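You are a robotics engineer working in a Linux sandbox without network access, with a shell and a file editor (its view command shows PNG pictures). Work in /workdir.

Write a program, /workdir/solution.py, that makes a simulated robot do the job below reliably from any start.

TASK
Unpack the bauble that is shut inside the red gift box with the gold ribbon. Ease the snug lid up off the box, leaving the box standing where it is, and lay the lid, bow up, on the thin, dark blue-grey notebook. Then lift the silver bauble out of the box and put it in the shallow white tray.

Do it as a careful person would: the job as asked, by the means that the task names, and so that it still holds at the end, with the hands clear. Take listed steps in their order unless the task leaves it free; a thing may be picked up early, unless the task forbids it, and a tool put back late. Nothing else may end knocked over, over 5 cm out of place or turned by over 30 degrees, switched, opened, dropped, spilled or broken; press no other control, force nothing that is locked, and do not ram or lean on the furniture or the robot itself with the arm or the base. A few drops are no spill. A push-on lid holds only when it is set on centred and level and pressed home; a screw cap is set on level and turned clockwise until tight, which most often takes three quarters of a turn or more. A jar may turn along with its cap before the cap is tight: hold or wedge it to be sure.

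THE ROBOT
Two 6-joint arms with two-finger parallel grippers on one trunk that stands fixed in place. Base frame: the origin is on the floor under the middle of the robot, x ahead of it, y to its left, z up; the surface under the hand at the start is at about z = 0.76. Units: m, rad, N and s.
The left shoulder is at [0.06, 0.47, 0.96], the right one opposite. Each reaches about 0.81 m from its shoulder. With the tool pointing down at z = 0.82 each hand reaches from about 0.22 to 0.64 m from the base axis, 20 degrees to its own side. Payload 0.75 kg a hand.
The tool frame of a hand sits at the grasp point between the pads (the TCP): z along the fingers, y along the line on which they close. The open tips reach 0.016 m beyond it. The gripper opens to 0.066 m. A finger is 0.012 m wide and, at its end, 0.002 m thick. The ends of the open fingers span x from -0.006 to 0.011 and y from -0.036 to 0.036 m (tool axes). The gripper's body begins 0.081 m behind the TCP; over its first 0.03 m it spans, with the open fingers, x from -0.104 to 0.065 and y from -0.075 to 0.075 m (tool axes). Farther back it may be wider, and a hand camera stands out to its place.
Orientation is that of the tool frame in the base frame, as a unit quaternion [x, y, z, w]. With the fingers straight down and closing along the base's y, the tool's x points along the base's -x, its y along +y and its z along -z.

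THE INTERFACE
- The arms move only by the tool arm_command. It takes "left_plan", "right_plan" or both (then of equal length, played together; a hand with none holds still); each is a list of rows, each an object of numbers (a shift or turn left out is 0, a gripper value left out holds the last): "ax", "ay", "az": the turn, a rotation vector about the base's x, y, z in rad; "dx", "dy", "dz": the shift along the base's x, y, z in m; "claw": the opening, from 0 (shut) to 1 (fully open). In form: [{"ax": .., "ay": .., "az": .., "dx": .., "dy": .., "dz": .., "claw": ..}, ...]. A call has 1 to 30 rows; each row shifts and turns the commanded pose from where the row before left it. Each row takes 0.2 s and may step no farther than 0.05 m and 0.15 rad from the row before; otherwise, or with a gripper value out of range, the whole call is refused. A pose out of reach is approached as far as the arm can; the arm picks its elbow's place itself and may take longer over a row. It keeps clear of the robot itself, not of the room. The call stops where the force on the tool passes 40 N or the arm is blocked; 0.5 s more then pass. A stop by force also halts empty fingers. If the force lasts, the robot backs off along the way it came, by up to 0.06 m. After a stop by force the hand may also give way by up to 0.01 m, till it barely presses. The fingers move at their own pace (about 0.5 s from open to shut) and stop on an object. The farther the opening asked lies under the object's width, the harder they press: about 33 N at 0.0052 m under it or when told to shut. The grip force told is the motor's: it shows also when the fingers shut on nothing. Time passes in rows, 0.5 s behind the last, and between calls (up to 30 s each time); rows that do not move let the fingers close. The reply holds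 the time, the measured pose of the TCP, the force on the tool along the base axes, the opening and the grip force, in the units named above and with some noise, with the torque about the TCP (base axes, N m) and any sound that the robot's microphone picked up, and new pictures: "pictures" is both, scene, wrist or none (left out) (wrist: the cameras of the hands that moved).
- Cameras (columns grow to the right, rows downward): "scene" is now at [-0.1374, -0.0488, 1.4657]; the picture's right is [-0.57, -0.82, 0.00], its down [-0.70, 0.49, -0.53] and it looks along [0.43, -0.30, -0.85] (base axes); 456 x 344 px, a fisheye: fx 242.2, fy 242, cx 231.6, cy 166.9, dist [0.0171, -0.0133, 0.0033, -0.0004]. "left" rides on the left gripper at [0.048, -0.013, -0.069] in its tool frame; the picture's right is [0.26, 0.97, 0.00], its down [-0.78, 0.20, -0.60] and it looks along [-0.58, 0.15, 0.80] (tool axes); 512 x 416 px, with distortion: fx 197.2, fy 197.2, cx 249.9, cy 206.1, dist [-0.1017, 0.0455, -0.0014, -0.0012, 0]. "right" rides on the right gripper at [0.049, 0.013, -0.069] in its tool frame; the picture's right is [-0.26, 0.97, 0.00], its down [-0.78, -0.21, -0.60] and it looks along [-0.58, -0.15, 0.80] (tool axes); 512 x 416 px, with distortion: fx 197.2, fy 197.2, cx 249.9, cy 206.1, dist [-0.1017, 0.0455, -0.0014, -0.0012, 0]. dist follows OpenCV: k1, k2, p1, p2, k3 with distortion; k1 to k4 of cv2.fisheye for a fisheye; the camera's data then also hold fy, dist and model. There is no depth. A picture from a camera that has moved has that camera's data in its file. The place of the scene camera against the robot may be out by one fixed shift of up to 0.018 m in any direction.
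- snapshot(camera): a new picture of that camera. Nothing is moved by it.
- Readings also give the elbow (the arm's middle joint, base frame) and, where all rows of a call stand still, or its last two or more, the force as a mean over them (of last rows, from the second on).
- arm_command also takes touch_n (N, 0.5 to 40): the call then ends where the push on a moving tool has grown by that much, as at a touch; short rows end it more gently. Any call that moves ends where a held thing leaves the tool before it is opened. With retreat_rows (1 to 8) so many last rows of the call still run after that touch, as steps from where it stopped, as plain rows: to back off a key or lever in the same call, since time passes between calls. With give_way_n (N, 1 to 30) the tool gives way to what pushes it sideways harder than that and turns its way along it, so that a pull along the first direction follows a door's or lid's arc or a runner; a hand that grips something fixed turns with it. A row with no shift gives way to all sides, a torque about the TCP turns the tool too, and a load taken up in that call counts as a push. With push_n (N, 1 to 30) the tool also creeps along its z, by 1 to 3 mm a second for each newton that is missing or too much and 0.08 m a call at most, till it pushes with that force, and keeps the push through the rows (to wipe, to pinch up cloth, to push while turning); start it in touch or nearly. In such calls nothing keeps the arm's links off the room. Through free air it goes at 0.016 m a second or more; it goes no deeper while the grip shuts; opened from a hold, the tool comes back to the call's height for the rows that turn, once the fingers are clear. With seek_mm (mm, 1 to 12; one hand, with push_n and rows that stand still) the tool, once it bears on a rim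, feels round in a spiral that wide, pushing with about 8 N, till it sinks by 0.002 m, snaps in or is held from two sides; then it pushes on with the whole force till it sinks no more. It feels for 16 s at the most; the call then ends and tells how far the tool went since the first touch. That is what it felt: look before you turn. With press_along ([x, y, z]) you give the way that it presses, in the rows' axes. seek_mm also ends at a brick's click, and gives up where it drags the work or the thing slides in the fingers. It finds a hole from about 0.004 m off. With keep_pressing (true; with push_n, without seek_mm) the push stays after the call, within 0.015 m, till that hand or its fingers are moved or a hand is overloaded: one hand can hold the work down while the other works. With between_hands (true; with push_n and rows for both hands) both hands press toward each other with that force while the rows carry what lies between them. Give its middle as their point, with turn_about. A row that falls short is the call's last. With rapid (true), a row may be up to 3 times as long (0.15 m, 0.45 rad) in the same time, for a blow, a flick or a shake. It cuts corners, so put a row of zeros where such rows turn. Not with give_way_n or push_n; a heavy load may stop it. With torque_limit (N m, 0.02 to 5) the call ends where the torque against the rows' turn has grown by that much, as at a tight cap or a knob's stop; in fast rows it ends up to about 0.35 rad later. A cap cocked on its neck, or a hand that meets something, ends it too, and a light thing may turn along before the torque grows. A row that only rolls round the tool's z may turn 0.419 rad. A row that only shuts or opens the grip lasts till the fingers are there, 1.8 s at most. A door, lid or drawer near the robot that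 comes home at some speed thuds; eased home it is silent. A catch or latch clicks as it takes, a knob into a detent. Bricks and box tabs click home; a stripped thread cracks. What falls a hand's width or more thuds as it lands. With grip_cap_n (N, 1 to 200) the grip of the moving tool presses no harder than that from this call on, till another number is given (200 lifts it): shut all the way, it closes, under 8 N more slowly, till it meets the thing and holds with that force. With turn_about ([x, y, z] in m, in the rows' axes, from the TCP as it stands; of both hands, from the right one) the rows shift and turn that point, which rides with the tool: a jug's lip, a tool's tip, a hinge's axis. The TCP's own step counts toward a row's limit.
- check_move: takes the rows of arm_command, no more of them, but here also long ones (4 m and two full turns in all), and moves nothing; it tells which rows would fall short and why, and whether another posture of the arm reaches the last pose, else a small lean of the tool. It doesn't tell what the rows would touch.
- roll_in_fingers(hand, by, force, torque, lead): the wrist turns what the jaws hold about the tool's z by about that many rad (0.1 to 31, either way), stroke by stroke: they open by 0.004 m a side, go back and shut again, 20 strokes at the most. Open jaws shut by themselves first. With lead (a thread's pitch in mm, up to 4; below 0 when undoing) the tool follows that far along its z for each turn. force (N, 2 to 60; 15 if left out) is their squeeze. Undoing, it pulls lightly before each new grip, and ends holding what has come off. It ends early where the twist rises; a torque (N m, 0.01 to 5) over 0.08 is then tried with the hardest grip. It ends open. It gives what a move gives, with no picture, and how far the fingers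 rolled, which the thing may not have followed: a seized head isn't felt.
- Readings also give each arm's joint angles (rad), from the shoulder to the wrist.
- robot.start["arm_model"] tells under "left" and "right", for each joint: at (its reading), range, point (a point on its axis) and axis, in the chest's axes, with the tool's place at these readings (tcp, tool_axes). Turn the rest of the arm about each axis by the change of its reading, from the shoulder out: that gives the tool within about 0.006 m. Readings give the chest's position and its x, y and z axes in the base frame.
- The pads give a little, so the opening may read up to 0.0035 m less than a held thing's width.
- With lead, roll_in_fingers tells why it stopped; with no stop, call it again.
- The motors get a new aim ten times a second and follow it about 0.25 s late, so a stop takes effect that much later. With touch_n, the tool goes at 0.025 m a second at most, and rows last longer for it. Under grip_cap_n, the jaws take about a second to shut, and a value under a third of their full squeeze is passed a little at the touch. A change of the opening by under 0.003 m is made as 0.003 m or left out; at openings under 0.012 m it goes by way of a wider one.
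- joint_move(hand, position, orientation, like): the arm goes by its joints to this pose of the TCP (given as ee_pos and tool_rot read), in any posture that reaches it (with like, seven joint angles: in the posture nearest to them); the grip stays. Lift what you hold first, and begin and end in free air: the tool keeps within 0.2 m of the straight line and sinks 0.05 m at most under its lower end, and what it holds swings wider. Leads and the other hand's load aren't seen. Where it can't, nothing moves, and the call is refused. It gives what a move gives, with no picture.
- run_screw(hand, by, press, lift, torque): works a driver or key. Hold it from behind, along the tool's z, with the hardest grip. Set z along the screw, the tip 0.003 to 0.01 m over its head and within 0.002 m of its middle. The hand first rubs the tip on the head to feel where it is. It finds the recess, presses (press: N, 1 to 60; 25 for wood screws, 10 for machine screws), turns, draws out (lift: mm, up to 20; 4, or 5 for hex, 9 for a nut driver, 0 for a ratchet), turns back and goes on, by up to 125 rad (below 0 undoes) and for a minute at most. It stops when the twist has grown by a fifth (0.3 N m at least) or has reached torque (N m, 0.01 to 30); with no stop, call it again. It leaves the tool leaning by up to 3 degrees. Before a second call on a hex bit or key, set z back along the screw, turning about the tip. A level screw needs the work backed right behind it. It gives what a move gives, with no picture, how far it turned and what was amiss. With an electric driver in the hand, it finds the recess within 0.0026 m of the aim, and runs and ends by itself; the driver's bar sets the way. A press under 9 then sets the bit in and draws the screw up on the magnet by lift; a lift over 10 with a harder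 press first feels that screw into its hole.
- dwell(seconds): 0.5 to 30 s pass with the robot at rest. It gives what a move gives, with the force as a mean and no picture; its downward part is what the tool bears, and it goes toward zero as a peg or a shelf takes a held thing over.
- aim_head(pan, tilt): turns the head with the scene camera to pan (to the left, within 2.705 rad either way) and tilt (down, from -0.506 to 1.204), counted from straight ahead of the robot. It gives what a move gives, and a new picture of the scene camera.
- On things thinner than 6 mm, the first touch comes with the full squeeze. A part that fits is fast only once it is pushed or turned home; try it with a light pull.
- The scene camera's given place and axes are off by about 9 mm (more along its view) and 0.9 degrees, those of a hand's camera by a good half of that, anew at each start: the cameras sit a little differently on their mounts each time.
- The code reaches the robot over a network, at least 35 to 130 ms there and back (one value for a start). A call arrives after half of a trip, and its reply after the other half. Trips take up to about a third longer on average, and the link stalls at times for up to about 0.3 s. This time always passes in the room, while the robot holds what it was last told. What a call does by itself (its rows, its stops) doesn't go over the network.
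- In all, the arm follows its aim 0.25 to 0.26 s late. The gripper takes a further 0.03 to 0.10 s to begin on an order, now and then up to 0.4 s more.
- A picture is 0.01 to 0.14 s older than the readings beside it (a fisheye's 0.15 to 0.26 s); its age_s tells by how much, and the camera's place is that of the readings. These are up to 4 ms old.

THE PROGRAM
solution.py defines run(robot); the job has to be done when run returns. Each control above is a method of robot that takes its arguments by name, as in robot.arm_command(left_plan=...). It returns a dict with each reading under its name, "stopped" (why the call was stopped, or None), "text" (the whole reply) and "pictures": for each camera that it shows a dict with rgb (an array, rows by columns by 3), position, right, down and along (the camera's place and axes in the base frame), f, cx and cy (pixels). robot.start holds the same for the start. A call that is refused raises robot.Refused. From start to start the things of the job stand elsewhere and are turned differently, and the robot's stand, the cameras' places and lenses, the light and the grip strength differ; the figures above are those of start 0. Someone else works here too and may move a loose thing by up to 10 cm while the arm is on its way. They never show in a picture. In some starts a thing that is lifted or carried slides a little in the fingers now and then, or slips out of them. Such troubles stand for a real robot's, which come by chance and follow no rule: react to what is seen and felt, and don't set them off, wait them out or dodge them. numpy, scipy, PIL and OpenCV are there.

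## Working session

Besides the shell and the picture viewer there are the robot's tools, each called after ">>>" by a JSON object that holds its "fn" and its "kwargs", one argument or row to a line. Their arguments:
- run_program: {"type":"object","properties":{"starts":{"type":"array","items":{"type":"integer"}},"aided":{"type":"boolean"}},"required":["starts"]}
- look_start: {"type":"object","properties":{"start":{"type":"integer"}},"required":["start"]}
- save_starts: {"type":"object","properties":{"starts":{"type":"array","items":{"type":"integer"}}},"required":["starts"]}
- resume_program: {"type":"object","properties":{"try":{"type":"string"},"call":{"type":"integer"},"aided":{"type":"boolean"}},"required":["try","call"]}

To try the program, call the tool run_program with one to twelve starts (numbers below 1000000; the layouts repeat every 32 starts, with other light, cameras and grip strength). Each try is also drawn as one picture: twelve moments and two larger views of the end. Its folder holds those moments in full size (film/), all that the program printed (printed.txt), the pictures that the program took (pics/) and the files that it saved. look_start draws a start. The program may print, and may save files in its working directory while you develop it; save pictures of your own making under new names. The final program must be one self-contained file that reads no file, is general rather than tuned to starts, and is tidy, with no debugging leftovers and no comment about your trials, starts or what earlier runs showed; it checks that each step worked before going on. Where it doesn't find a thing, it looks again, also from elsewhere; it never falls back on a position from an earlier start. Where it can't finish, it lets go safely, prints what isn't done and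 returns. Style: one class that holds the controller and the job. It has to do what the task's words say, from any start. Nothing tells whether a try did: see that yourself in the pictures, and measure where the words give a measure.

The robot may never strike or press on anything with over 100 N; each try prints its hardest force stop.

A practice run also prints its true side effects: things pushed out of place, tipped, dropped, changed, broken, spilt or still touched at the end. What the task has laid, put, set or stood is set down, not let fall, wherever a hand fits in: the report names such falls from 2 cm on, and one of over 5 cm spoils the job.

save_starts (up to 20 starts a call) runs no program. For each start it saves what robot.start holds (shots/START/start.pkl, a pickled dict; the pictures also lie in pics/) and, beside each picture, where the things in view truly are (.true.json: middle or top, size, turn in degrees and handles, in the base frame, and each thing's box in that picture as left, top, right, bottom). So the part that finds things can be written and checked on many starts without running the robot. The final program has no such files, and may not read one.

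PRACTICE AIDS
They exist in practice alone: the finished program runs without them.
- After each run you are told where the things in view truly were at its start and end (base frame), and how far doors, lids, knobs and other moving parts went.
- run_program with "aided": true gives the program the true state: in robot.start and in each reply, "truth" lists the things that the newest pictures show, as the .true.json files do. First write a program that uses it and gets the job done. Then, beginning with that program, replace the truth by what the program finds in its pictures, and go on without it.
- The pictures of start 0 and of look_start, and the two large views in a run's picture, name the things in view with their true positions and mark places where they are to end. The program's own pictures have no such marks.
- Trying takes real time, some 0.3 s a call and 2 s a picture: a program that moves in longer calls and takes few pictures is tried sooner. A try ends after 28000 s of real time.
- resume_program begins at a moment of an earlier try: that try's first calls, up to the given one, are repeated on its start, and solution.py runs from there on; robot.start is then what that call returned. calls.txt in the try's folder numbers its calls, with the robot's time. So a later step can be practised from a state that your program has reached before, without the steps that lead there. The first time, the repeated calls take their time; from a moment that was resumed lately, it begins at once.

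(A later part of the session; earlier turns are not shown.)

>>> {"fn": "run_program", "kwargs": {
  "starts": [240,4052,60056,800041,13024,270021,5512,910047,33043,444038,7114,650020]
}}

```text
start 240: the program ran to its end; ended at 111 s after 85 calls; force stops 0; side effects: none; picture: runs/021_start240/film.png
truly, at the start (base frame, m): box lid middle [0.43, -0.145, 0.857], turned -90.0 degrees; notebook middle [0.377, 0.156, 0.766], turned 75.0 degrees; weighing tray top [0.358, -0.44, 0.764], turned -176.0 degrees; gift box middle [0.43, -0.145, 0.808], turned -90.0 degrees; weighing tray middle [0.358, -0.44, 0.77], turned -176.0 degrees; wooden oval middle [0.57, -0.385, 0.761], turned -80.0 degrees; wooden oval middle [0.625, -0.38, 0.761], turned -40.0 degrees; wooden umbrella middle [0.611, -0.516, 0.761], turned -82.0 degrees
truly, at the end (base frame, m): box lid middle [0.374, 0.16, 0.798], turned -105.0 degrees; notebook middle [0.377, 0.156, 0.766], turned 75.0 degrees; bauble middle [0.343, -0.44, 0.794], turned -92.0 degrees; weighing tray top [0.356, -0.44, 0.764], turned -176.0 degrees; weighing tray middle [0.356, -0.44, 0.77], turned -176.0 degrees; wooden oval middle [0.57, -0.385, 0.761], turned -80.0 degrees; gift box middle [0.425, -0.147, 0.808], turned -94.0 degrees; wooden umbrella middle [0.611, -0.516, 0.761], turned -82.0 degrees; wooden oval middle [0.625, -0.38, 0.761], turned -40.0 degrees
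Done: the lid lies on the notebook and the bauble in the tray.

start 4052: the program ran to its end; ended at 110 s after 93 calls; force stops 0; side effects: none; picture: runs/021_start4052/film.png
truly, at the start (base frame, m): box lid middle [0.53, -0.024, 0.857], turned -90.0 degrees; notebook middle [0.419, 0.173, 0.766], turned -85.0 degrees; weighing tray top [0.454, -0.264, 0.764], turned -109.0 degrees; weighing tray middle [0.454, -0.264, 0.77], turned -109.0 degrees; gift box middle [0.53, -0.024, 0.808], turned -90.0 degrees
truly, at the end (base frame, m): box lid middle [0.42, 0.168, 0.798], turned -81.0 degrees; notebook middle [0.419, 0.173, 0.766], turned -85.0 degrees; bauble middle [0.447, -0.253, 0.794], turned -104.0 degrees; weighing tray top [0.454, -0.264, 0.764], turned -109.0 degrees; weighing tray middle [0.454, -0.264, 0.77], turned -109.0 degrees
Done: the lid lies on the notebook and the bauble in the tray.

start 60056: the program ran to its end; ended at 113 s after 94 calls; force stops 0; side effects: none; picture: runs/021_start60056/film.png
truly, at the start (base frame, m): box lid middle [0.43, -0.125, 0.857], turned -90.0 degrees; notebook middle [0.345, 0.099, 0.766], turned -8.0 degrees; weighing tray top [0.367, -0.346, 0.764], turned -69.0 degrees; gift box middle [0.43, -0.125, 0.808], turned -90.0 degrees; weighing tray middle [0.367, -0.346, 0.77], turned -69.0 degrees; wooden oval middle [0.57, -0.365, 0.761], turned -80.0 degrees
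truly, at the end (base frame, m): box lid middle [0.35, 0.114, 0.798], turned -94.0 degrees; notebook middle [0.345, 0.099, 0.766], turned -8.0 degrees; bauble middle [0.354, -0.346, 0.794], turned -93.0 degrees; weighing tray top [0.364, -0.346, 0.764], turned -69.0 degrees; weighing tray middle [0.364, -0.346, 0.77], turned -69.0 degrees; wooden oval middle [0.57, -0.365, 0.761], turned -80.0 degrees; wooden umbrella middle [0.611, -0.496, 0.761], turned -82.0 degrees; gift box middle [0.426, -0.125, 0.808], turned -93.0 degrees; wooden oval middle [0.625, -0.36, 0.761], turned -40.0 degrees
Done: the lid lies on the notebook and the bauble in the tray.

start 800041: the program ran to its end; ended at 114 s after 93 calls; force stops 0; side effects: none; picture: runs/021_start800041/film.png
truly, at the start (base frame, m): box lid middle [0.351, -0.17, 0.857], turned -90.0 degrees; notebook middle [0.324, 0.16, 0.766], turned -81.0 degrees; weighing tray top [0.308, -0.393, 0.764], turned 87.0 degrees; gift box middle [0.351, -0.17, 0.808], turned -90.0 degrees; weighing tray middle [0.308, -0.393, 0.77], turned 87.0 degrees; wooden oval middle [0.491, -0.41, 0.761], turned -80.0 degrees; wooden oval middle [0.546, -0.405, 0.761], turned -40.0 degrees; craft kit in cellophane middle [0.77, -0.073, 0.785], turned -120.0 degrees
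truly, at the end (base frame, m): box lid middle [0.322, 0.169, 0.798], turned -83.0 degrees; notebook middle [0.324, 0.16, 0.766], turned -81.0 degrees; bauble middle [0.296, -0.388, 0.794], turned -92.0 degrees; weighing tray top [0.308, -0.393, 0.764], turned 87.0 degrees; weighing tray middle [0.308, -0.393, 0.77], turned 87.0 degrees; wooden oval middle [0.491, -0.41, 0.761], turned -80.0 degrees; wooden umbrella middle [0.532, -0.541, 0.761], turned -82.0 degrees; wooden oval middle [0.546, -0.405, 0.761], turned -40.0 degrees; gift box middle [0.35, -0.168, 0.808], turned -92.0 degrees; art brush middle [0.61, 0.545, 0.765], turned 2.0 degrees; wooden raindrop middle [0.651, -0.45, 0.761], turned -50.0 degrees; wooden raindrop middle [0.661, -0.52, 0.761], turned -15.0 degrees; wooden umbrella middle [0.556, 0.677, 0.761], turned -96.0 degrees
Done: the lid lies on the notebook and the bauble in the tray.

start 13024: the program ran to its end; ended at 110 s after 90 calls; force stops 0; side effects: none; picture: runs/021_start13024/film.png
truly, at the start (base frame, m): box lid middle [0.335, -0.17, 0.857], turned -90.0 degrees; notebook middle [0.326, 0.091, 0.766], turned 173.0 degrees; weighing tray top [0.334, -0.524, 0.764], turned 62.0 degrees; gift box middle [0.335, -0.17, 0.808], turned -90.0 degrees; weighing tray middle [0.334, -0.524, 0.77], turned 62.0 degrees; wooden oval middle [0.475, -0.41, 0.761], turned -80.0 degrees; wooden oval middle [0.53, -0.405, 0.761], turned -40.0 degrees; wooden umbrella middle [0.516, -0.541, 0.761], turned -82.0 degrees
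truly, at the end (base frame, m): box lid middle [0.326, 0.091, 0.798], turned -99.0 degrees; notebook middle [0.326, 0.091, 0.766], turned 173.0 degrees; bauble middle [0.327, -0.51, 0.794], turned -91.0 degrees; weighing tray top [0.333, -0.524, 0.764], turned 62.0 degrees; weighing tray middle [0.333, -0.524, 0.77], turned 62.0 degrees; wooden oval middle [0.475, -0.41, 0.761], turned -80.0 degrees; wooden umbrella middle [0.516, -0.541, 0.761], turned -82.0 degrees; wooden oval middle [0.53, -0.405, 0.761], turned -40.0 degrees; gift box middle [0.334, -0.169, 0.808], turned -93.0 degrees; wooden raindrop middle [0.635, -0.45, 0.761], turned -50.0 degrees; wooden raindrop middle [0.645, -0.52, 0.761], turned -15.0 degrees; art brush middle [0.61, 0.545, 0.765], turned 2.0 degrees; wooden raindrop middle [0.64, -0.59, 0.761], turned 10.0 degrees
Done: the lid lies on the notebook and the bauble in the tray.

start 270021: the program ran to its end; ended at 113 s after 91 calls; force stops 0; side effects: none; picture: runs/021_start270021/film.png
truly, at the start (base frame, m): box lid middle [0.48, -0.008, 0.857], turned -90.0 degrees; notebook middle [0.382, 0.199, 0.766], turned 77.0 degrees; weighing tray top [0.398, -0.229, 0.764], turned 76.0 degrees; gift box middle [0.48, -0.008, 0.808], turned -90.0 degrees; weighing tray middle [0.398, -0.229, 0.77], turned 76.0 degrees
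truly, at the end (base frame, m): box lid middle [0.383, 0.199, 0.798], turned -106.0 degrees; notebook middle [0.382, 0.199, 0.766], turned 77.0 degrees; bauble middle [0.389, -0.227, 0.794], turned -97.0 degrees; weighing tray middle [0.398, -0.229, 0.77], turned 76.0 degrees; wooden umbrella middle [0.661, -0.38, 0.761], turned -82.0 degrees
Done: the lid lies on the notebook and the bauble in the tray.

start 5512: the program ran to its end; ended at 107 s after 91 calls; force stops 0; side effects: none; picture: runs/021_start5512/film.png
truly, at the start (base frame, m): box lid middle [0.48, -0.025, 0.857], turned -90.0 degrees; notebook middle [0.397, 0.181, 0.766], turned -176.0 degrees; weighing tray top [0.44, -0.246, 0.764], turned -119.0 degrees; gift box middle [0.48, -0.025, 0.808], turned -90.0 degrees; weighing tray middle [0.44, -0.246, 0.77], turned -119.0 degrees
truly, at the end (base frame, m): box lid middle [0.393, 0.178, 0.798], turned -87.0 degrees; notebook middle [0.397, 0.181, 0.766], turned -176.0 degrees; bauble middle [0.425, -0.253, 0.794], turned -101.0 degrees; weighing tray top [0.44, -0.246, 0.764], turned -119.0 degrees; weighing tray middle [0.44, -0.246, 0.77], turned -119.0 degrees; wooden umbrella middle [0.661, -0.396, 0.761], turned -82.0 degrees
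Done: the lid lies on the notebook and the bauble in the tray.

start 910047: the program ran to its end; ended at 119 s after 95 calls; force stops 0; side effects: none; picture: runs/021_start910047/film.png
truly, at the start (base frame, m): box lid middle [0.321, -0.17, 0.857], turned -90.0 degrees; notebook middle [0.4, 0.111, 0.766], turned 91.0 degrees; weighing tray top [0.292, -0.484, 0.764], turned -90.0 degrees; gift box middle [0.321, -0.17, 0.808], turned -90.0 degrees; weighing tray middle [0.292, -0.484, 0.77], turned -90.0 degrees; wooden oval middle [0.461, -0.41, 0.761], turned -80.0 degrees; wooden oval middle [0.516, -0.405, 0.761], turned -40.0 degrees; wooden umbrella middle [0.502, -0.541, 0.761], turned -82.0 degrees; wooden raindrop middle [0.621, -0.45, 0.761], turned -50.0 degrees; wooden raindrop middle [0.631, -0.52, 0.761], turned -15.0 degrees; wooden raindrop middle [0.626, -0.59, 0.761], turned 10.0 degrees
truly, at the end (base frame, m): box lid middle [0.393, 0.096, 0.798], turned -93.0 degrees; notebook middle [0.4, 0.111, 0.766], turned 91.0 degrees; bauble middle [0.282, -0.474, 0.794], turned -92.0 degrees; weighing tray top [0.291, -0.484, 0.764], turned -90.0 degrees; weighing tray middle [0.291, -0.484, 0.77], turned -90.0 degrees; wooden oval middle [0.461, -0.41, 0.761], turned -80.0 degrees; wooden umbrella middle [0.502, -0.541, 0.761], turned -82.0 degrees; wooden oval middle [0.516, -0.405, 0.761], turned -40.0 degrees; gift box middle [0.32, -0.168, 0.808], turned -92.0 degrees; wooden raindrop middle [0.621, -0.45, 0.761], turned -50.0 degrees; wooden raindrop middle [0.631, -0.52, 0.761], turned -15.0 degrees; wooden raindrop middle [0.626, -0.59, 0.761], turned 10.0 degrees; art brush middle [0.61, 0.545, 0.765],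 turned 2.0 degrees
Done: the lid lies on the notebook and the bauble in the tray.

start 33043: the program ran to its end; ended at 114 s after 93 calls; force stops 0; side effects: none; picture: runs/021_start33043/film.png
truly, at the start (base frame, m): box lid middle [0.413, -0.07, 0.857], turned -90.0 degrees; notebook middle [0.347, 0.229, 0.766], turned -73.0 degrees; weighing tray top [0.428, -0.219, 0.764], turned 1.0 degrees; gift box middle [0.413, -0.07, 0.808], turned -90.0 degrees; weighing tray middle [0.428, -0.219, 0.77], turned 1.0 degrees; wooden oval middle [0.553, -0.31, 0.761], turned -80.0 degrees; wooden oval middle [0.608, -0.305, 0.761], turned -40.0 degrees
truly, at the end (base frame, m): box lid middle [0.353, 0.23, 0.798], turned -70.0 degrees; notebook middle [0.347, 0.229, 0.766], turned -73.0 degrees; bauble middle [0.448, -0.218, 0.794], turned -98.0 degrees; weighing tray top [0.427, -0.219, 0.764], turned 1.0 degrees; weighing tray middle [0.427, -0.219, 0.77], turned 1.0 degrees; wooden umbrella middle [0.594, -0.441, 0.761], turned -82.0 degrees; wooden oval middle [0.553, -0.31, 0.761], turned -80.0 degrees; wooden oval middle [0.608, -0.305, 0.761], turned -40.0 degrees
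Done: the lid lies on the notebook and the bauble in the tray.

start 444038: the program ran to its end; ended at 110 s after 91 calls; force stops 0; side effects: none; picture: runs/021_start444038/film.png
truly, at the start (base frame, m): box lid middle [0.316, -0.07, 0.857], turned -90.0 degrees; notebook middle [0.322, 0.193, 0.766], turned 135.0 degrees; weighing tray top [0.332, -0.287, 0.764], turned 79.0 degrees; gift box middle [0.316, -0.07, 0.808], turned -90.0 degrees; weighing tray middle [0.332, -0.287, 0.77], turned 79.0 degrees; wooden oval middle [0.456, -0.31, 0.761], turned -80.0 degrees; wooden oval middle [0.511, -0.305, 0.761], turned -40.0 degrees
truly, at the end (base frame, m): box lid middle [0.311, 0.199, 0.798], turned -133.0 degrees; notebook middle [0.322, 0.193, 0.766], turned 135.0 degrees; bauble middle [0.332, -0.289, 0.794], turned -92.0 degrees; weighing tray top [0.331, -0.287, 0.764], turned 79.0 degrees; weighing tray middle [0.331, -0.287, 0.77], turned 79.0 degrees; wooden umbrella middle [0.497, -0.441, 0.761], turned -82.0 degrees; wooden oval middle [0.456, -0.31, 0.761], turned -80.0 degrees; wooden oval middle [0.511, -0.305, 0.761], turned -40.0 degrees; sanding block middle [0.486, -0.68, 0.775], turned -20.0 degrees; wooden raindrop middle [0.621, -0.49, 0.761], turned 10.0 degrees; wooden raindrop middle [0.626, -0.42, 0.761], turned -15.0 degrees; wooden raindrop middle [0.616, -0.35, 0.761], turned -50.0 degrees; wooden raindrop middle [0.636, -0.58, 0.761], turned -28.0 degrees
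Done: the lid lies on the notebook and the bauble in the tray.

start 7114: the program ran to its end; ended at 121 s after 96 calls; force stops 0; side effects: none; picture: runs/021_start7114/film.png
truly, at the start (base frame, m): box lid middle [0.38, -0.077, 0.857], turned -90.0 degrees; notebook middle [0.35, 0.177, 0.766], turned 46.0 degrees; weighing tray top [0.354, -0.283, 0.764], turned -110.0 degrees; gift box middle [0.38, -0.077, 0.808], turned -90.0 degrees; weighing tray middle [0.354, -0.283, 0.77], turned -110.0 degrees; wooden oval middle [0.52, -0.317, 0.761], turned -80.0 degrees; wooden oval middle [0.575, -0.312, 0.761], turned -40.0 degrees
truly, at the end (base frame, m): box lid middle [0.344, 0.174, 0.798], turned -132.0 degrees; notebook middle [0.35, 0.177, 0.766], turned 46.0 degrees; bauble middle [0.344, -0.285, 0.794], turned -96.0 degrees; weighing tray top [0.354, -0.283, 0.764], turned -110.0 degrees; weighing tray middle [0.354, -0.283, 0.77], turned -110.0 degrees; wooden oval middle [0.52, -0.317, 0.761], turned -80.0 degrees; wooden umbrella middle [0.561, -0.448, 0.761], turned -82.0 degrees; wooden oval middle [0.575, -0.312, 0.761], turned -40.0 degrees; art brush middle [0.61, 0.545, 0.765], turned 2.0 degrees; sanding block middle [0.55, -0.687, 0.775], turned -20.0 degrees; gift box middle [0.376, -0.076, 0.808], turned -93.0 degrees
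Done: the lid lies on the notebook and the bauble in the tray.

start 650020: the program ran to its end; ended at 110 s after 88 calls; force stops 0; side effects: none; picture: runs/021_start650020/film.png
truly, at the start (base frame, m): box lid middle [0.315, -0.07, 0.857], turned -90.0 degrees; notebook middle [0.345, 0.234, 0.766], turned -11.0 degrees; weighing tray top [0.342, -0.437, 0.764], turned -91.0 degrees; gift box middle [0.315, -0.07, 0.808], turned -90.0 degrees; wooden oval middle [0.455, -0.31, 0.761], turned -80.0 degrees; wooden oval middle [0.51, -0.305, 0.761], turned -40.0 degrees; weighing tray middle [0.342, -0.437, 0.77], turned -91.0 degrees
truly, at the end (base frame, m): box lid middle [0.343, 0.227, 0.798], turned -107.0 degrees; notebook middle [0.345, 0.234, 0.766], turned -11.0 degrees; bauble middle [0.341, -0.421, 0.794], turned -93.0 degrees; weighing tray top [0.341, -0.437, 0.764], turned -91.0 degrees; weighing tray middle [0.341, -0.437, 0.77], turned -91.0 degrees; wooden umbrella middle [0.496, -0.441, 0.761], turned -82.0 degrees; wooden oval middle [0.455, -0.31, 0.761], turned -80.0 degrees; wooden oval middle [0.51, -0.305, 0.761], turned -40.0 degrees; sanding block middle [0.485, -0.68, 0.775], turned -20.0 degrees; wooden raindrop middle [0.62, -0.49, 0.761], turned 10.0 degrees; wooden raindrop middle [0.625, -0.42, 0.761], turned -15.0 degrees; wooden raindrop middle [0.615, -0.35, 0.761], turned -50.0 degrees; wooden raindrop middle [0.635, -0.58, 0.761], turned -28.0 degrees
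Done: the lid lies on the notebook and the bauble in the tray.
```

View /workdir/runs/021_start910047/film.png

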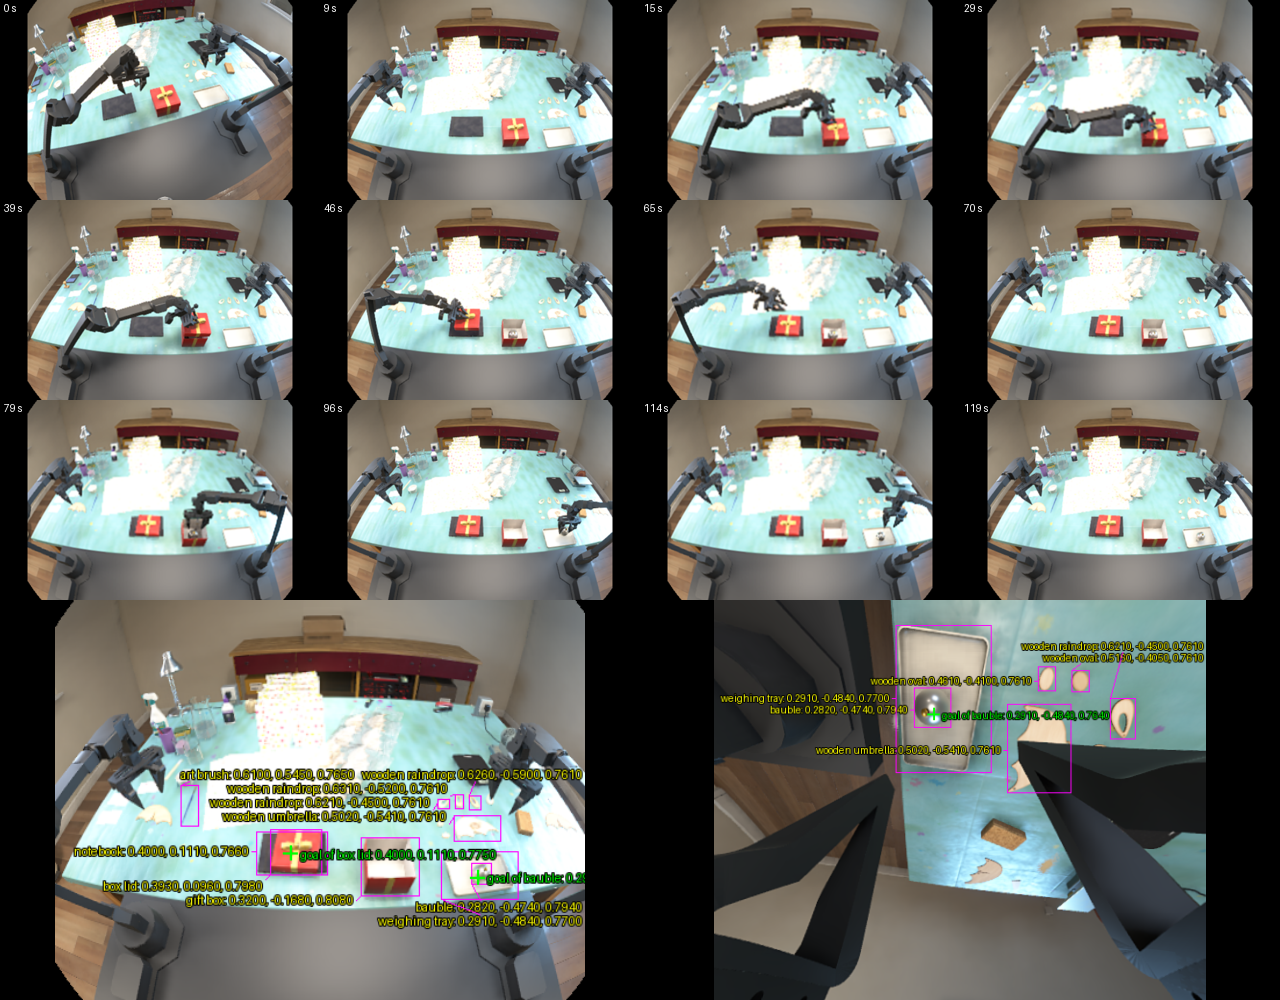

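```bash
cd /workdir && python -c "
import random;random.seed(5)
print([random.randrange(10,31000)*32+l for l in range(32) if l not in (16,20,24,9,0,5,8,31,19,6,10,4)])"; ls runs/021_start240 runs/021_start240/film
```

```text
[653473, 268162, 778115, 376263, 834123, 724300, 988557, 882702, 776143, 684017, 967442, 556117, 30742, 881495, 488569, 813978, 989499, 261468, 680829, 54718]
runs/021_start240:
calls.txt
film
film.png
pics
printed.txt
solution.py

runs/021_start240/film:
00_0s.png
01_9s.png
02_14s.png
03_27s.png
04_34s.png
05_45s.png
06_60s.png
07_62s.png
08_77s.png
09_93s.png
10_110s.png
11_111s.png
```

>>> {"fn": "run_program", "kwargs": {
  "starts": [653473,268162,778115,376263,834123,724300,988557,882702,776143,684017]
}}

```text
start 653473: the program ran to its end; ended at 114 s after 91 calls; force stops 0; side effects: none; picture: runs/022_start653473/film.png
truly, at the start (base frame, m): box lid middle [0.38, -0.028, 0.857], turned -90.0 degrees; notebook middle [0.352, 0.243, 0.766], turned -47.0 degrees; weighing tray top [0.349, -0.375, 0.764], turned -159.0 degrees; gift box middle [0.38, -0.028, 0.808], turned -90.0 degrees; weighing tray middle [0.349, -0.375, 0.77], turned -159.0 degrees; wooden oval middle [0.52, -0.268, 0.761], turned -80.0 degrees; wooden oval middle [0.575, -0.263, 0.761], turned -40.0 degrees; wooden umbrella middle [0.561, -0.399, 0.761], turned -82.0 degrees; craft kit in cellophane middle [0.77, 0.027, 0.785], turned -120.0 degrees
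truly, at the end (base frame, m): box lid middle [0.354, 0.242, 0.798], turned -143.0 degrees; notebook middle [0.352, 0.243, 0.766], turned -47.0 degrees; bauble middle [0.333, -0.368, 0.794], turned -94.0 degrees; weighing tray top [0.347, -0.376, 0.764], turned -159.0 degrees; weighing tray middle [0.347, -0.376, 0.77], turned -159.0 degrees; wooden umbrella middle [0.561, -0.399, 0.761], turned -82.0 degrees; wooden oval middle [0.52, -0.268, 0.761], turned -80.0 degrees; sanding block middle [0.55, -0.638, 0.775], turned -20.0 degrees; wooden oval middle [0.575, -0.263, 0.761], turned -40.0 degrees
Done: the lid lies on the notebook and the bauble in the tray.

start 268162: the program ran to its end; ended at 106 s after 88 calls; force stops 0; side effects: none; picture: runs/022_start268162/film.png
truly, at the start (base frame, m): box lid middle [0.41, -0.07, 0.857], turned -90.0 degrees; notebook middle [0.321, 0.17, 0.766], turned 118.0 degrees; weighing tray top [0.345, -0.394, 0.764], turned 180.0 degrees; gift box middle [0.41, -0.07, 0.808], turned -90.0 degrees; weighing tray middle [0.345, -0.394, 0.77], turned 180.0 degrees; wooden oval middle [0.55, -0.31, 0.761], turned -80.0 degrees; wooden oval middle [0.605, -0.305, 0.761], turned -40.0 degrees; wooden umbrella middle [0.591, -0.441, 0.761], turned -82.0 degrees
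truly, at the end (base frame, m): box lid middle [0.32, 0.169, 0.798], turned -154.0 degrees; notebook middle [0.321, 0.17, 0.766], turned 118.0 degrees; bauble middle [0.338, -0.387, 0.794], turned -94.0 degrees; weighing tray top [0.345, -0.394, 0.764], turned 180.0 degrees; weighing tray middle [0.345, -0.394, 0.77], turned 180.0 degrees; wooden umbrella middle [0.591, -0.441, 0.761], turned -82.0 degrees; wooden oval middle [0.55, -0.31, 0.761], turned -80.0 degrees; wooden oval middle [0.605, -0.305, 0.761], turned -40.0 degrees; sanding block middle [0.58, -0.68, 0.775], turned -20.0 degrees
Done: the lid lies on the notebook and the bauble in the tray.

start 778115: the program ran to its end; ended at 110 s after 88 calls; force stops 0; side effects: none; picture: runs/022_start778115/film.png
truly, at the start (base frame, m): box lid middle [0.38, -0.03, 0.857], turned -90.0 degrees; notebook middle [0.33, 0.217, 0.766], turned 52.0 degrees; weighing tray top [0.328, -0.348, 0.764], turned -111.0 degrees; gift box middle [0.38, -0.03, 0.808], turned -90.0 degrees; weighing tray middle [0.328, -0.348, 0.77], turned -111.0 degrees; wooden oval middle [0.52, -0.27, 0.761], turned -80.0 degrees; wooden oval middle [0.575, -0.265, 0.761], turned -40.0 degrees; wooden umbrella middle [0.561, -0.401, 0.761], turned -82.0 degrees; wooden raindrop middle [0.68, -0.31, 0.761], turned -50.0 degrees
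truly, at the end (base frame, m): box lid middle [0.326, 0.216, 0.798], turned -129.0 degrees; notebook middle [0.33, 0.217, 0.766], turned 52.0 degrees; bauble middle [0.322, -0.344, 0.794], turned -96.0 degrees; weighing tray top [0.326, -0.349, 0.764], turned -111.0 degrees; weighing tray middle [0.326, -0.349, 0.77], turned -111.0 degrees; wooden umbrella middle [0.561, -0.401, 0.761], turned -82.0 degrees; wooden oval middle [0.52, -0.27, 0.761], turned -80.0 degrees; sanding block middle [0.55, -0.64, 0.775], turned -20.0 degrees; wooden oval middle [0.575, -0.265, 0.761], turned -40.0 degrees
Done: the lid lies on the notebook and the bauble in the tray.

start 376263: the program ran to its end; ended at 113 s after 93 calls; force stops 0; side effects: none; picture: runs/022_start376263/film.png
truly, at the start (base frame, m): box lid middle [0.349, -0.07, 0.857], turned -90.0 degrees; notebook middle [0.387, 0.165, 0.766], turned 84.0 degrees; weighing tray top [0.369, -0.331, 0.764], turned 104.0 degrees; gift box middle [0.349, -0.07, 0.808], turned -90.0 degrees; weighing tray middle [0.369, -0.331, 0.77], turned 104.0 degrees; wooden oval middle [0.489, -0.31, 0.761], turned -80.0 degrees; wooden oval middle [0.544, -0.305, 0.761], turned -40.0 degrees; wooden umbrella middle [0.53, -0.441, 0.761], turned -82.0 degrees; wooden raindrop middle [0.649, -0.35, 0.761], turned -50.0 degrees
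truly, at the end (base frame, m): box lid middle [0.381, 0.167, 0.798], turned -99.0 degrees; notebook middle [0.387, 0.165, 0.766], turned 84.0 degrees; bauble middle [0.358, -0.321, 0.794], turned -96.0 degrees; weighing tray top [0.367, -0.332, 0.764], turned 104.0 degrees; weighing tray middle [0.367, -0.332, 0.77], turned 104.0 degrees; wooden umbrella middle [0.53, -0.441, 0.761], turned -82.0 degrees; wooden oval middle [0.489, -0.31, 0.761], turned -80.0 degrees; wooden oval middle [0.544, -0.305, 0.761], turned -40.0 degrees; sanding block middle [0.519, -0.68, 0.775], turned -20.0 degrees; wooden raindrop middle [0.654, -0.49, 0.761], turned 10.0 degrees; wooden raindrop middle [0.659, -0.42, 0.761], turned -15.0 degrees; wooden raindrop middle [0.649, -0.35, 0.761], turned -50.0 degrees
Done: the lid lies on the notebook and the bauble in the tray.

start 834123: the program ran to its end; ended at 102 s after 83 calls; force stops 0; side effects: none; picture: runs/022_start834123/film.png
truly, at the start (base frame, m): box lid middle [0.38, -0.072, 0.857], turned -90.0 degrees; notebook middle [0.373, 0.156, 0.766], turned 103.0 degrees; weighing tray top [0.354, -0.333, 0.764], turned 27.0 degrees; gift box middle [0.38, -0.072, 0.808], turned -90.0 degrees; weighing tray middle [0.354, -0.333, 0.77], turned 27.0 degrees; wooden oval middle [0.52, -0.312, 0.761], turned -80.0 degrees; wooden oval middle [0.575, -0.307, 0.761], turned -40.0 degrees; wooden umbrella middle [0.561, -0.443, 0.761], turned -82.0 degrees
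truly, at the end (base frame, m): box lid middle [0.37, 0.157, 0.798], turned -77.0 degrees; notebook middle [0.373, 0.156, 0.766], turned 103.0 degrees; bauble middle [0.343, -0.328, 0.794], turned -96.0 degrees; weighing tray top [0.354, -0.333, 0.764], turned 27.0 degrees; weighing tray middle [0.354, -0.333, 0.77], turned 27.0 degrees; wooden umbrella middle [0.561, -0.443, 0.761], turned -82.0 degrees; wooden oval middle [0.52, -0.312, 0.761], turned -80.0 degrees; wooden oval middle [0.575, -0.307, 0.761], turned -40.0 degrees; sanding block middle [0.55, -0.682, 0.775], turned -20.0 degrees
Done: the lid lies on the notebook and the bauble in the tray.

start 724300: the program ran to its end; ended at 113 s after 90 calls; force stops 0; side effects: none; picture: runs/022_start724300/film.png
truly, at the start (base frame, m): box lid middle [0.38, -0.008, 0.857], turned -90.0 degrees; notebook middle [0.366, 0.283, 0.766], turned -178.0 degrees; weighing tray top [0.399, -0.286, 0.764], turned -87.0 degrees; gift box middle [0.38, -0.008, 0.808], turned -90.0 degrees; weighing tray middle [0.399, -0.286, 0.77], turned -87.0 degrees; wooden oval middle [0.52, -0.248, 0.761], turned -80.0 degrees; wooden oval middle [0.575, -0.243, 0.761], turned -40.0 degrees
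truly, at the end (base frame, m): box lid middle [0.365, 0.279, 0.798], turned -89.0 degrees; notebook middle [0.366, 0.283, 0.766], turned -178.0 degrees; bauble middle [0.379, -0.289, 0.794], turned -97.0 degrees; weighing tray top [0.398, -0.286, 0.764], turned -87.0 degrees; weighing tray middle [0.398, -0.286, 0.77], turned -87.0 degrees; wooden umbrella middle [0.561, -0.379, 0.761], turned -82.0 degrees; wooden oval middle [0.52, -0.248, 0.761], turned -80.0 degrees; sanding block middle [0.55, -0.618, 0.775], turned -20.0 degrees; wooden oval middle [0.575, -0.243, 0.761], turned -40.0 degrees
Done: the lid lies on the notebook and the bauble in the tray.

start 988557: the program ran to its end; ended at 119 s after 94 calls; force stops 0; side effects: none; picture: runs/022_start988557/film.png
truly, at the start (base frame, m): box lid middle [0.38, -0.12, 0.857], turned -90.0 degrees; notebook middle [0.318, 0.203, 0.766], turned -88.0 degrees; weighing tray top [0.34, -0.325, 0.764], turned -102.0 degrees; gift box middle [0.38, -0.12, 0.808], turned -90.0 degrees; weighing tray middle [0.34, -0.325, 0.77], turned -102.0 degrees; wooden oval middle [0.52, -0.36, 0.761], turned -80.0 degrees; wooden oval middle [0.575, -0.355, 0.761], turned -40.0 degrees; wooden umbrella middle [0.561, -0.491, 0.761], turned -82.0 degrees
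truly, at the end (base frame, m): box lid middle [0.302, 0.209, 0.798], turned -82.0 degrees; notebook middle [0.318, 0.203, 0.766], turned -88.0 degrees; bauble middle [0.337, -0.338, 0.794], turned -91.0 degrees; weighing tray top [0.34, -0.325, 0.764], turned -102.0 degrees; weighing tray middle [0.34, -0.325, 0.77], turned -102.0 degrees; wooden oval middle [0.52, -0.36, 0.761], turned -80.0 degrees; wooden umbrella middle [0.561, -0.491, 0.761], turned -82.0 degrees; wooden oval middle [0.575, -0.355, 0.761], turned -40.0 degrees; gift box middle [0.378, -0.118, 0.808], turned -94.0 degrees; art brush middle [0.61, 0.545, 0.765], turned 2.0 degrees
Done: the lid lies on the notebook and the bauble in the tray.

start 882702: the program ran to its end; ended at 118 s after 93 calls; force stops 0; side effects: none; picture: runs/022_start882702/film.png
truly, at the start (base frame, m): box lid middle [0.327, -0.12, 0.857], turned -90.0 degrees; notebook middle [0.355, 0.106, 0.766], turned -132.0 degrees; weighing tray top [0.344, -0.398, 0.764], turned 90.0 degrees; gift box middle [0.327, -0.12, 0.808], turned -90.0 degrees; weighing tray middle [0.344, -0.398, 0.77], turned 90.0 degrees; wooden oval middle [0.467, -0.36, 0.761], turned -80.0 degrees; wooden oval middle [0.522, -0.355, 0.761], turned -40.0 degrees
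truly, at the end (base frame, m): box lid middle [0.354, 0.099, 0.798], turned -132.0 degrees; notebook middle [0.355, 0.106, 0.766], turned -132.0 degrees; bauble middle [0.338, -0.39, 0.794], turned -92.0 degrees; weighing tray top [0.343, -0.398, 0.764], turned 90.0 degrees; weighing tray middle [0.343, -0.398, 0.77], turned 90.0 degrees; wooden oval middle [0.467, -0.36, 0.761], turned -80.0 degrees; wooden umbrella middle [0.508, -0.491, 0.761], turned -82.0 degrees; wooden oval middle [0.522, -0.355, 0.761], turned -40.0 degrees; gift box middle [0.325, -0.116, 0.808], turned -92.0 degrees; wooden raindrop middle [0.627, -0.4, 0.761], turned -50.0 degrees; wooden raindrop middle [0.637, -0.47, 0.761], turned -15.0 degrees; wooden raindrop middle [0.632, -0.54, 0.761], turned 10.0 degrees; sanding block middle [0.497, -0.73, 0.775], turned -20.0 degrees
Done: the lid lies on the notebook and the bauble in the tray.

start 776143: the program ran to its end; ended at 106 s after 88 calls; force stops 0; side effects: none; picture: runs/022_start776143/film.png
truly, at the start (base frame, m): box lid middle [0.414, -0.07, 0.857], turned -90.0 degrees; notebook middle [0.353, 0.17, 0.766], turned -164.0 degrees; weighing tray top [0.372, -0.337, 0.764], turned 156.0 degrees; gift box middle [0.414, -0.07, 0.808], turned -90.0 degrees; weighing tray middle [0.372, -0.337, 0.77], turned 156.0 degrees; craft kit in cellophane middle [0.77, 0.027, 0.785], turned -120.0 degrees
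truly, at the end (base frame, m): box lid middle [0.338, 0.159, 0.798], turned -80.0 degrees; notebook middle [0.353, 0.17, 0.766], turned -164.0 degrees; bauble middle [0.366, -0.339, 0.794], turned -95.0 degrees; weighing tray top [0.37, -0.337, 0.764], turned 156.0 degrees; weighing tray middle [0.37, -0.337, 0.77], turned 156.0 degrees; wooden umbrella middle [0.595, -0.441, 0.761], turned -82.0 degrees; wooden oval middle [0.554, -0.31, 0.761], turned -80.0 degrees; wooden oval middle [0.609, -0.305, 0.761], turned -40.0 degrees; sanding block middle [0.584, -0.68, 0.775], turned -20.0 degrees
Done: the lid lies on the notebook and the bauble in the tray.

start 684017: the program ran to its end; ended at 115 s after 93 calls; force stops 0; side effects: none; picture: runs/022_start684017/film.png
truly, at the start (base frame, m): box lid middle [0.38, -0.012, 0.857], turned -90.0 degrees; notebook middle [0.343, 0.334, 0.766], turned -88.0 degrees; weighing tray top [0.31, -0.27, 0.764], turned -133.0 degrees; gift box middle [0.38, -0.012, 0.808], turned -90.0 degrees; weighing tray middle [0.31, -0.27, 0.77], turned -133.0 degrees; wooden oval middle [0.52, -0.252, 0.761], turned -80.0 degrees; wooden oval middle [0.575, -0.247, 0.761], turned -40.0 degrees; wooden umbrella middle [0.561, -0.383, 0.761], turned -82.0 degrees
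truly, at the end (base frame, m): box lid middle [0.338, 0.319, 0.798], turned -83.0 degrees; notebook middle [0.343, 0.334, 0.766], turned -88.0 degrees; bauble middle [0.309, -0.257, 0.794], turned -96.0 degrees; weighing tray top [0.31, -0.27, 0.764], turned -133.0 degrees; weighing tray middle [0.31, -0.27, 0.77], turned -133.0 degrees; wooden umbrella middle [0.561, -0.383, 0.761], turned -82.0 degrees; wooden oval middle [0.52, -0.252, 0.761], turned -80.0 degrees; sanding block middle [0.55, -0.622, 0.775], turned -20.0 degrees; wooden oval middle [0.575, -0.247, 0.761], turned -40.0 degrees
Done: the lid lies on the notebook and the bauble in the tray.
```

>>> {"fn": "run_program", "kwargs": {
  "starts": [967442,556117,30742,881495,488569,813978,989499,261468,680829,54718]
}}

```text
start 967442: the program ran to its end; ended at 114 s after 92 calls; force stops 0; side effects: none; picture: runs/023_start967442/film.png
truly, at the start (base frame, m): box lid middle [0.38, 0.005, 0.857], turned -90.0 degrees; notebook middle [0.353, 0.35, 0.766], turned 162.0 degrees; weighing tray top [0.293, -0.302, 0.764], turned -87.0 degrees; gift box middle [0.38, 0.005, 0.808], turned -90.0 degrees; weighing tray middle [0.293, -0.302, 0.77], turned -87.0 degrees; wooden oval middle [0.52, -0.235, 0.761], turned -80.0 degrees; wooden oval middle [0.575, -0.23, 0.761], turned -40.0 degrees; wooden umbrella middle [0.561, -0.366, 0.761], turned -82.0 degrees
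truly, at the end (base frame, m): box lid middle [0.35, 0.341, 0.798], turned -113.0 degrees; notebook middle [0.353, 0.35, 0.766], turned 162.0 degrees; bauble middle [0.278, -0.291, 0.794], turned -93.0 degrees; weighing tray top [0.293, -0.302, 0.764], turned -87.0 degrees; weighing tray middle [0.293, -0.302, 0.77], turned -87.0 degrees; wooden umbrella middle [0.561, -0.366, 0.761], turned -82.0 degrees; sanding block middle [0.55, -0.605, 0.775], turned -20.0 degrees; wooden oval middle [0.52, -0.235, 0.761], turned -80.0 degrees; wooden oval middle [0.575, -0.23, 0.761], turned -40.0 degrees
Done: the lid lies on the notebook and the bauble in the tray.

start 556117: the program ran to its end; ended at 112 s after 91 calls; force stops 0; side effects: none; picture: runs/023_start556117/film.png
truly, at the start (base frame, m): box lid middle [0.38, -0.038, 0.857], turned -90.0 degrees; notebook middle [0.327, 0.26, 0.766], turned 42.0 degrees; weighing tray top [0.306, -0.347, 0.764], turned -91.0 degrees; gift box middle [0.38, -0.038, 0.808], turned -90.0 degrees; weighing tray middle [0.306, -0.347, 0.77], turned -91.0 degrees; wooden oval middle [0.52, -0.278, 0.761], turned -80.0 degrees
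truly, at the end (base frame, m): box lid middle [0.324, 0.255, 0.798], turned -137.0 degrees; notebook middle [0.327, 0.26, 0.766], turned 42.0 degrees; bauble middle [0.299, -0.338, 0.794], turned -92.0 degrees; weighing tray top [0.304, -0.348, 0.764], turned -91.0 degrees; weighing tray middle [0.304, -0.348, 0.77], turned -91.0 degrees; wooden umbrella middle [0.561, -0.409, 0.761], turned -82.0 degrees; wooden oval middle [0.52, -0.278, 0.761], turned -80.0 degrees; sanding block middle [0.55, -0.648, 0.775], turned -20.0 degrees; wooden oval middle [0.575, -0.273, 0.761], turned -40.0 degrees
Done: the lid lies on the notebook and the bauble in the tray.

start 30742: the program ran to its end; ended at 110 s after 92 calls; force stops 0; side effects: none; picture: runs/023_start30742/film.png
truly, at the start (base frame, m): box lid middle [0.38, -0.106, 0.857], turned -90.0 degrees; notebook middle [0.339, 0.111, 0.766], turned -170.0 degrees; weighing tray top [0.344, -0.374, 0.764], turned 17.0 degrees; gift box middle [0.38, -0.106, 0.808], turned -90.0 degrees; weighing tray middle [0.344, -0.374, 0.77], turned 17.0 degrees; wooden oval middle [0.52, -0.346, 0.761], turned -80.0 degrees; wooden oval middle [0.575, -0.341, 0.761], turned -40.0 degrees; wooden umbrella middle [0.561, -0.477, 0.761], turned -82.0 degrees; wooden raindrop middle [0.68, -0.386, 0.761], turned -50.0 degrees; craft kit in cellophane middle [0.77, 0.027, 0.785], turned -120.0 degrees; wooden raindrop middle [0.69, -0.456, 0.761], turned -15.0 degrees
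truly, at the end (base frame, m): box lid middle [0.347, 0.116, 0.798], turned -77.0 degrees; notebook middle [0.339, 0.111, 0.766], turned -170.0 degrees; bauble middle [0.328, -0.368, 0.794], turned -96.0 degrees; weighing tray top [0.342, -0.374, 0.764], turned 17.0 degrees; weighing tray middle [0.342, -0.374, 0.77], turned 17.0 degrees; wooden oval middle [0.52, -0.346, 0.761], turned -80.0 degrees; wooden umbrella middle [0.561, -0.477, 0.761], turned -82.0 degrees; wooden oval middle [0.575, -0.341, 0.761], turned -40.0 degrees; gift box middle [0.379, -0.106, 0.808], turned -93.0 degrees
Done: the lid lies on the notebook and the bauble in the tray.

start 881495: the program ran to its end; ended at 112 s after 94 calls; force stops 0; side effects: none; picture: runs/023_start881495/film.png
truly, at the start (base frame, m): box lid middle [0.38, -0.001, 0.857], turned -90.0 degrees; notebook middle [0.35, 0.382, 0.766], turned 139.0 degrees; weighing tray top [0.31, -0.347, 0.764], turned -89.0 degrees; gift box middle [0.38, -0.001, 0.808], turned -90.0 degrees; weighing tray middle [0.31, -0.347, 0.77], turned -89.0 degrees; wooden oval middle [0.52, -0.241, 0.761], turned -80.0 degrees; wooden oval middle [0.575, -0.236, 0.761], turned -40.0 degrees
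truly, at the end (base frame, m): box lid middle [0.344, 0.379, 0.798], turned -128.0 degrees; notebook middle [0.35, 0.382, 0.766], turned 139.0 degrees; bauble middle [0.297, -0.339, 0.794], turned -93.0 degrees; weighing tray top [0.307, -0.348, 0.764], turned -89.0 degrees; weighing tray middle [0.307, -0.348, 0.77], turned -89.0 degrees; wooden umbrella middle [0.561, -0.372, 0.761], turned -82.0 degrees; sanding block middle [0.55, -0.611, 0.775], turned -20.0 degrees; wooden oval middle [0.52, -0.241, 0.761], turned -80.0 degrees; wooden oval middle [0.575, -0.236, 0.761], turned -40.0 degrees
Done: the lid lies on the notebook and the bauble in the tray.

start 488569: the program ran to its end; ended at 123 s after 97 calls; force stops 0; side effects: none; picture: runs/023_start488569/film.png
truly, at the start (base frame, m): box lid middle [0.38, -0.02, 0.857], turned -90.0 degrees; notebook middle [0.393, 0.187, 0.766], turned 91.0 degrees; weighing tray top [0.334, -0.298, 0.764], turned -86.0 degrees; weighing tray middle [0.334, -0.298, 0.77], turned -86.0 degrees; gift box middle [0.38, -0.02, 0.808], turned -90.0 degrees; wooden oval middle [0.52, -0.26, 0.761], turned -80.0 degrees; wooden oval middle [0.575, -0.255, 0.761], turned -40.0 degrees; wooden umbrella middle [0.561, -0.391, 0.761], turned -82.0 degrees; wooden raindrop middle [0.68, -0.3, 0.761], turned -50.0 degrees
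truly, at the end (base frame, m): box lid middle [0.387, 0.188, 0.798], turned -85.0 degrees; notebook middle [0.393, 0.187, 0.766], turned 91.0 degrees; bauble middle [0.322, -0.292, 0.794], turned -95.0 degrees; weighing tray top [0.332, -0.299, 0.764], turned -86.0 degrees; weighing tray middle [0.332, -0.299, 0.77], turned -86.0 degrees; wooden umbrella middle [0.561, -0.391, 0.761], turned -82.0 degrees; wooden oval middle [0.52, -0.26, 0.761], turned -80.0 degrees; sanding block middle [0.55, -0.63, 0.775], turned -20.0 degrees; wooden oval middle [0.575, -0.255, 0.761], turned -40.0 degrees
Done: the lid lies on the notebook and the bauble in the tray.

start 813978: the program ran to its end; ended at 120 s after 95 calls; force stops 0; side effects: none; picture: runs/023_start813978/film.png
truly, at the start (base frame, m): box lid middle [0.323, -0.07, 0.857], turned -90.0 degrees; notebook middle [0.366, 0.166, 0.766], turned 172.0 degrees; weighing tray top [0.302, -0.337, 0.764], turned 89.0 degrees; gift box middle [0.323, -0.07, 0.808], turned -90.0 degrees; wooden oval middle [0.463, -0.31, 0.761], turned -80.0 degrees; wooden oval middle [0.518, -0.305, 0.761], turned -40.0 degrees; wooden umbrella middle [0.504, -0.441, 0.761], turned -82.0 degrees; weighing tray middle [0.302, -0.337, 0.77], turned 89.0 degrees; wooden raindrop middle [0.623, -0.35, 0.761], turned -50.0 degrees; wooden raindrop middle [0.633, -0.42, 0.761], turned -15.0 degrees; wooden raindrop middle [0.628, -0.49, 0.761], turned 10.0 degrees; wooden raindrop middle [0.643, -0.58, 0.761], turned -28.0 degrees; sanding block middle [0.493, -0.68, 0.775], turned -20.0 degrees; craft kit in cellophane middle [0.77, 0.027, 0.785], turned -120.0 degrees
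truly, at the end (base frame, m): box lid middle [0.357, 0.161, 0.798], turned -99.0 degrees; notebook middle [0.366, 0.166, 0.766], turned 172.0 degrees; bauble middle [0.305, -0.337, 0.794], turned -90.0 degrees; weighing tray top [0.301, -0.338, 0.764], turned 89.0 degrees; weighing tray middle [0.301, -0.338, 0.77], turned 89.0 degrees; wooden umbrella middle [0.504, -0.441, 0.761], turned -82.0 degrees; wooden oval middle [0.463, -0.31, 0.761], turned -80.0 degrees; wooden oval middle [0.518, -0.305, 0.761], turned -40.0 degrees; sanding block middle [0.493, -0.68, 0.775], turned -20.0 degrees; wooden raindrop middle [0.628, -0.49, 0.761], turned 10.0 degrees; wooden raindrop middle [0.633, -0.42, 0.761], turned -15.0 degrees; wooden raindrop middle [0.623, -0.35, 0.761], turned -50.0 degrees
Done: the lid lies on the notebook and the bauble in the tray.

start 989499: the program ran to its end; ended at 119 s after 94 calls; force stops 0; side effects: none; picture: runs/023_start989499/film.png
truly, at the start (base frame, m): box lid middle [0.38, -0.03, 0.857], turned -90.0 degrees; notebook middle [0.344, 0.306, 0.766], turned 79.0 degrees; weighing tray top [0.323, -0.242, 0.764], turned -160.0 degrees; gift box middle [0.38, -0.03, 0.808], turned -90.0 degrees; weighing tray middle [0.323, -0.242, 0.77], turned -160.0 degrees; wooden oval middle [0.52, -0.27, 0.761], turned -80.0 degrees
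truly, at the end (base frame, m): box lid middle [0.34, 0.3, 0.798], turned -101.0 degrees; notebook middle [0.344, 0.306, 0.766], turned 79.0 degrees; bauble middle [0.315, -0.246, 0.794], turned -95.0 degrees; weighing tray top [0.322, -0.243, 0.764], turned -160.0 degrees; weighing tray middle [0.322, -0.243, 0.77], turned -160.0 degrees; wooden umbrella middle [0.561, -0.401, 0.761], turned -82.0 degrees; wooden oval middle [0.52, -0.27, 0.761], turned -80.0 degrees; sanding block middle [0.55, -0.64, 0.775], turned -20.0 degrees; wooden oval middle [0.575, -0.265, 0.761], turned -40.0 degrees
Done: the lid lies on the notebook and the bauble in the tray.

start 261468: the program ran to its end; ended at 106 s after 90 calls; force stops 0; side effects: none; picture: runs/023_start261468/film.png
truly, at the start (base frame, m): box lid middle [0.38, 0.017, 0.857], turned -90.0 degrees; notebook middle [0.338, 0.183, 0.766], turned -176.0 degrees; weighing tray top [0.363, -0.209, 0.764], turned 34.0 degrees; weighing tray middle [0.363, -0.209, 0.77], turned 34.0 degrees; gift box middle [0.38, 0.017, 0.808], turned -90.0 degrees; wooden oval middle [0.52, -0.223, 0.761], turned -80.0 degrees; wooden oval middle [0.575, -0.218, 0.761], turned -40.0 degrees; wooden umbrella middle [0.561, -0.354, 0.761], turned -82.0 degrees; wooden raindrop middle [0.68, -0.263, 0.761], turned -50.0 degrees; wooden raindrop middle [0.69, -0.333, 0.761], turned -15.0 degrees; wooden raindrop middle [0.685, -0.403, 0.761], turned 10.0 degrees
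truly, at the end (base frame, m): box lid middle [0.332, 0.189, 0.798], turned -83.0 degrees; notebook middle [0.338, 0.183, 0.766], turned -176.0 degrees; bauble middle [0.355, -0.21, 0.794], turned -99.0 degrees; weighing tray middle [0.362, -0.21, 0.77], turned 34.0 degrees; wooden umbrella middle [0.561, -0.354, 0.761], turned -82.0 degrees; sanding block middle [0.55, -0.593, 0.775], turned -20.0 degrees; wooden oval middle [0.52, -0.223, 0.761], turned -80.0 degrees; wooden oval middle [0.575, -0.218, 0.761], turned -40.0 degrees
Done: the lid lies on the notebook and the bauble in the tray.

start 680829: the program ran to its end; ended at 107 s after 84 calls; force stops 0; side effects: none; picture: runs/023_start680829/film.png
truly, at the start (base frame, m): box lid middle [0.38, -0.106, 0.857], turned -90.0 degrees; notebook middle [0.345, 0.146, 0.766], turned 68.0 degrees; weighing tray top [0.359, -0.42, 0.764], turned -54.0 degrees; gift box middle [0.38, -0.106, 0.808], turned -90.0 degrees; weighing tray middle [0.359, -0.42, 0.77], turned -54.0 degrees; wooden oval middle [0.52, -0.346, 0.761], turned -80.0 degrees; wooden oval middle [0.575, -0.341, 0.761], turned -40.0 degrees; wooden umbrella middle [0.561, -0.477, 0.761], turned -82.0 degrees; wooden raindrop middle [0.68, -0.386, 0.761], turned -50.0 degrees; wooden raindrop middle [0.69, -0.456, 0.761], turned -15.0 degrees; wooden raindrop middle [0.685, -0.526, 0.761], turned 10.0 degrees; craft kit in cellophane middle [0.77, 0.027, 0.785], turned -120.0 degrees
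truly, at the end (base frame, m): box lid middle [0.344, 0.143, 0.798], turned -114.0 degrees; notebook middle [0.345, 0.146, 0.766], turned 68.0 degrees; bauble middle [0.343, -0.416, 0.794], turned -94.0 degrees; weighing tray top [0.358, -0.42, 0.764], turned -54.0 degrees; weighing tray middle [0.358, -0.42, 0.77], turned -54.0 degrees; wooden oval middle [0.52, -0.346, 0.761], turned -80.0 degrees; wooden umbrella middle [0.561, -0.477, 0.761], turned -82.0 degrees; wooden oval middle [0.575, -0.341, 0.761], turned -40.0 degrees; gift box middle [0.379, -0.105, 0.808], turned -92.0 degrees
Done: the lid lies on the notebook and the bauble in the tray.

start 54718: the program ran to its end; ended at 119 s after 94 calls; force stops 0; side effects: none; picture: runs/023_start54718/film.png
truly, at the start (base frame, m): box lid middle [0.38, -0.036, 0.857], turned -90.0 degrees; notebook middle [0.331, 0.169, 0.766], turned -24.0 degrees; weighing tray top [0.339, -0.398, 0.764], turned 102.0 degrees; gift box middle [0.38, -0.036, 0.808], turned -90.0 degrees; weighing tray middle [0.339, -0.398, 0.77], turned 102.0 degrees; wooden oval middle [0.52, -0.276, 0.761], turned -80.0 degrees; wooden oval middle [0.575, -0.271, 0.761], turned -40.0 degrees
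truly, at the end (base frame, m): box lid middle [0.336, 0.166, 0.798], turned -111.0 degrees; notebook middle [0.331, 0.169, 0.766], turned -24.0 degrees; bauble middle [0.327, -0.385, 0.794], turned -94.0 degrees; weighing tray top [0.337, -0.398, 0.764], turned 102.0 degrees; weighing tray middle [0.337, -0.398, 0.77], turned 102.0 degrees; wooden umbrella middle [0.561, -0.407, 0.761], turned -82.0 degrees; wooden oval middle [0.52, -0.276, 0.761], turned -80.0 degrees; sanding block middle [0.55, -0.646, 0.775], turned -20.0 degrees; wooden oval middle [0.575, -0.271, 0.761], turned -40.0 degrees
Done: the lid lies on the notebook and the bauble in the tray.
```

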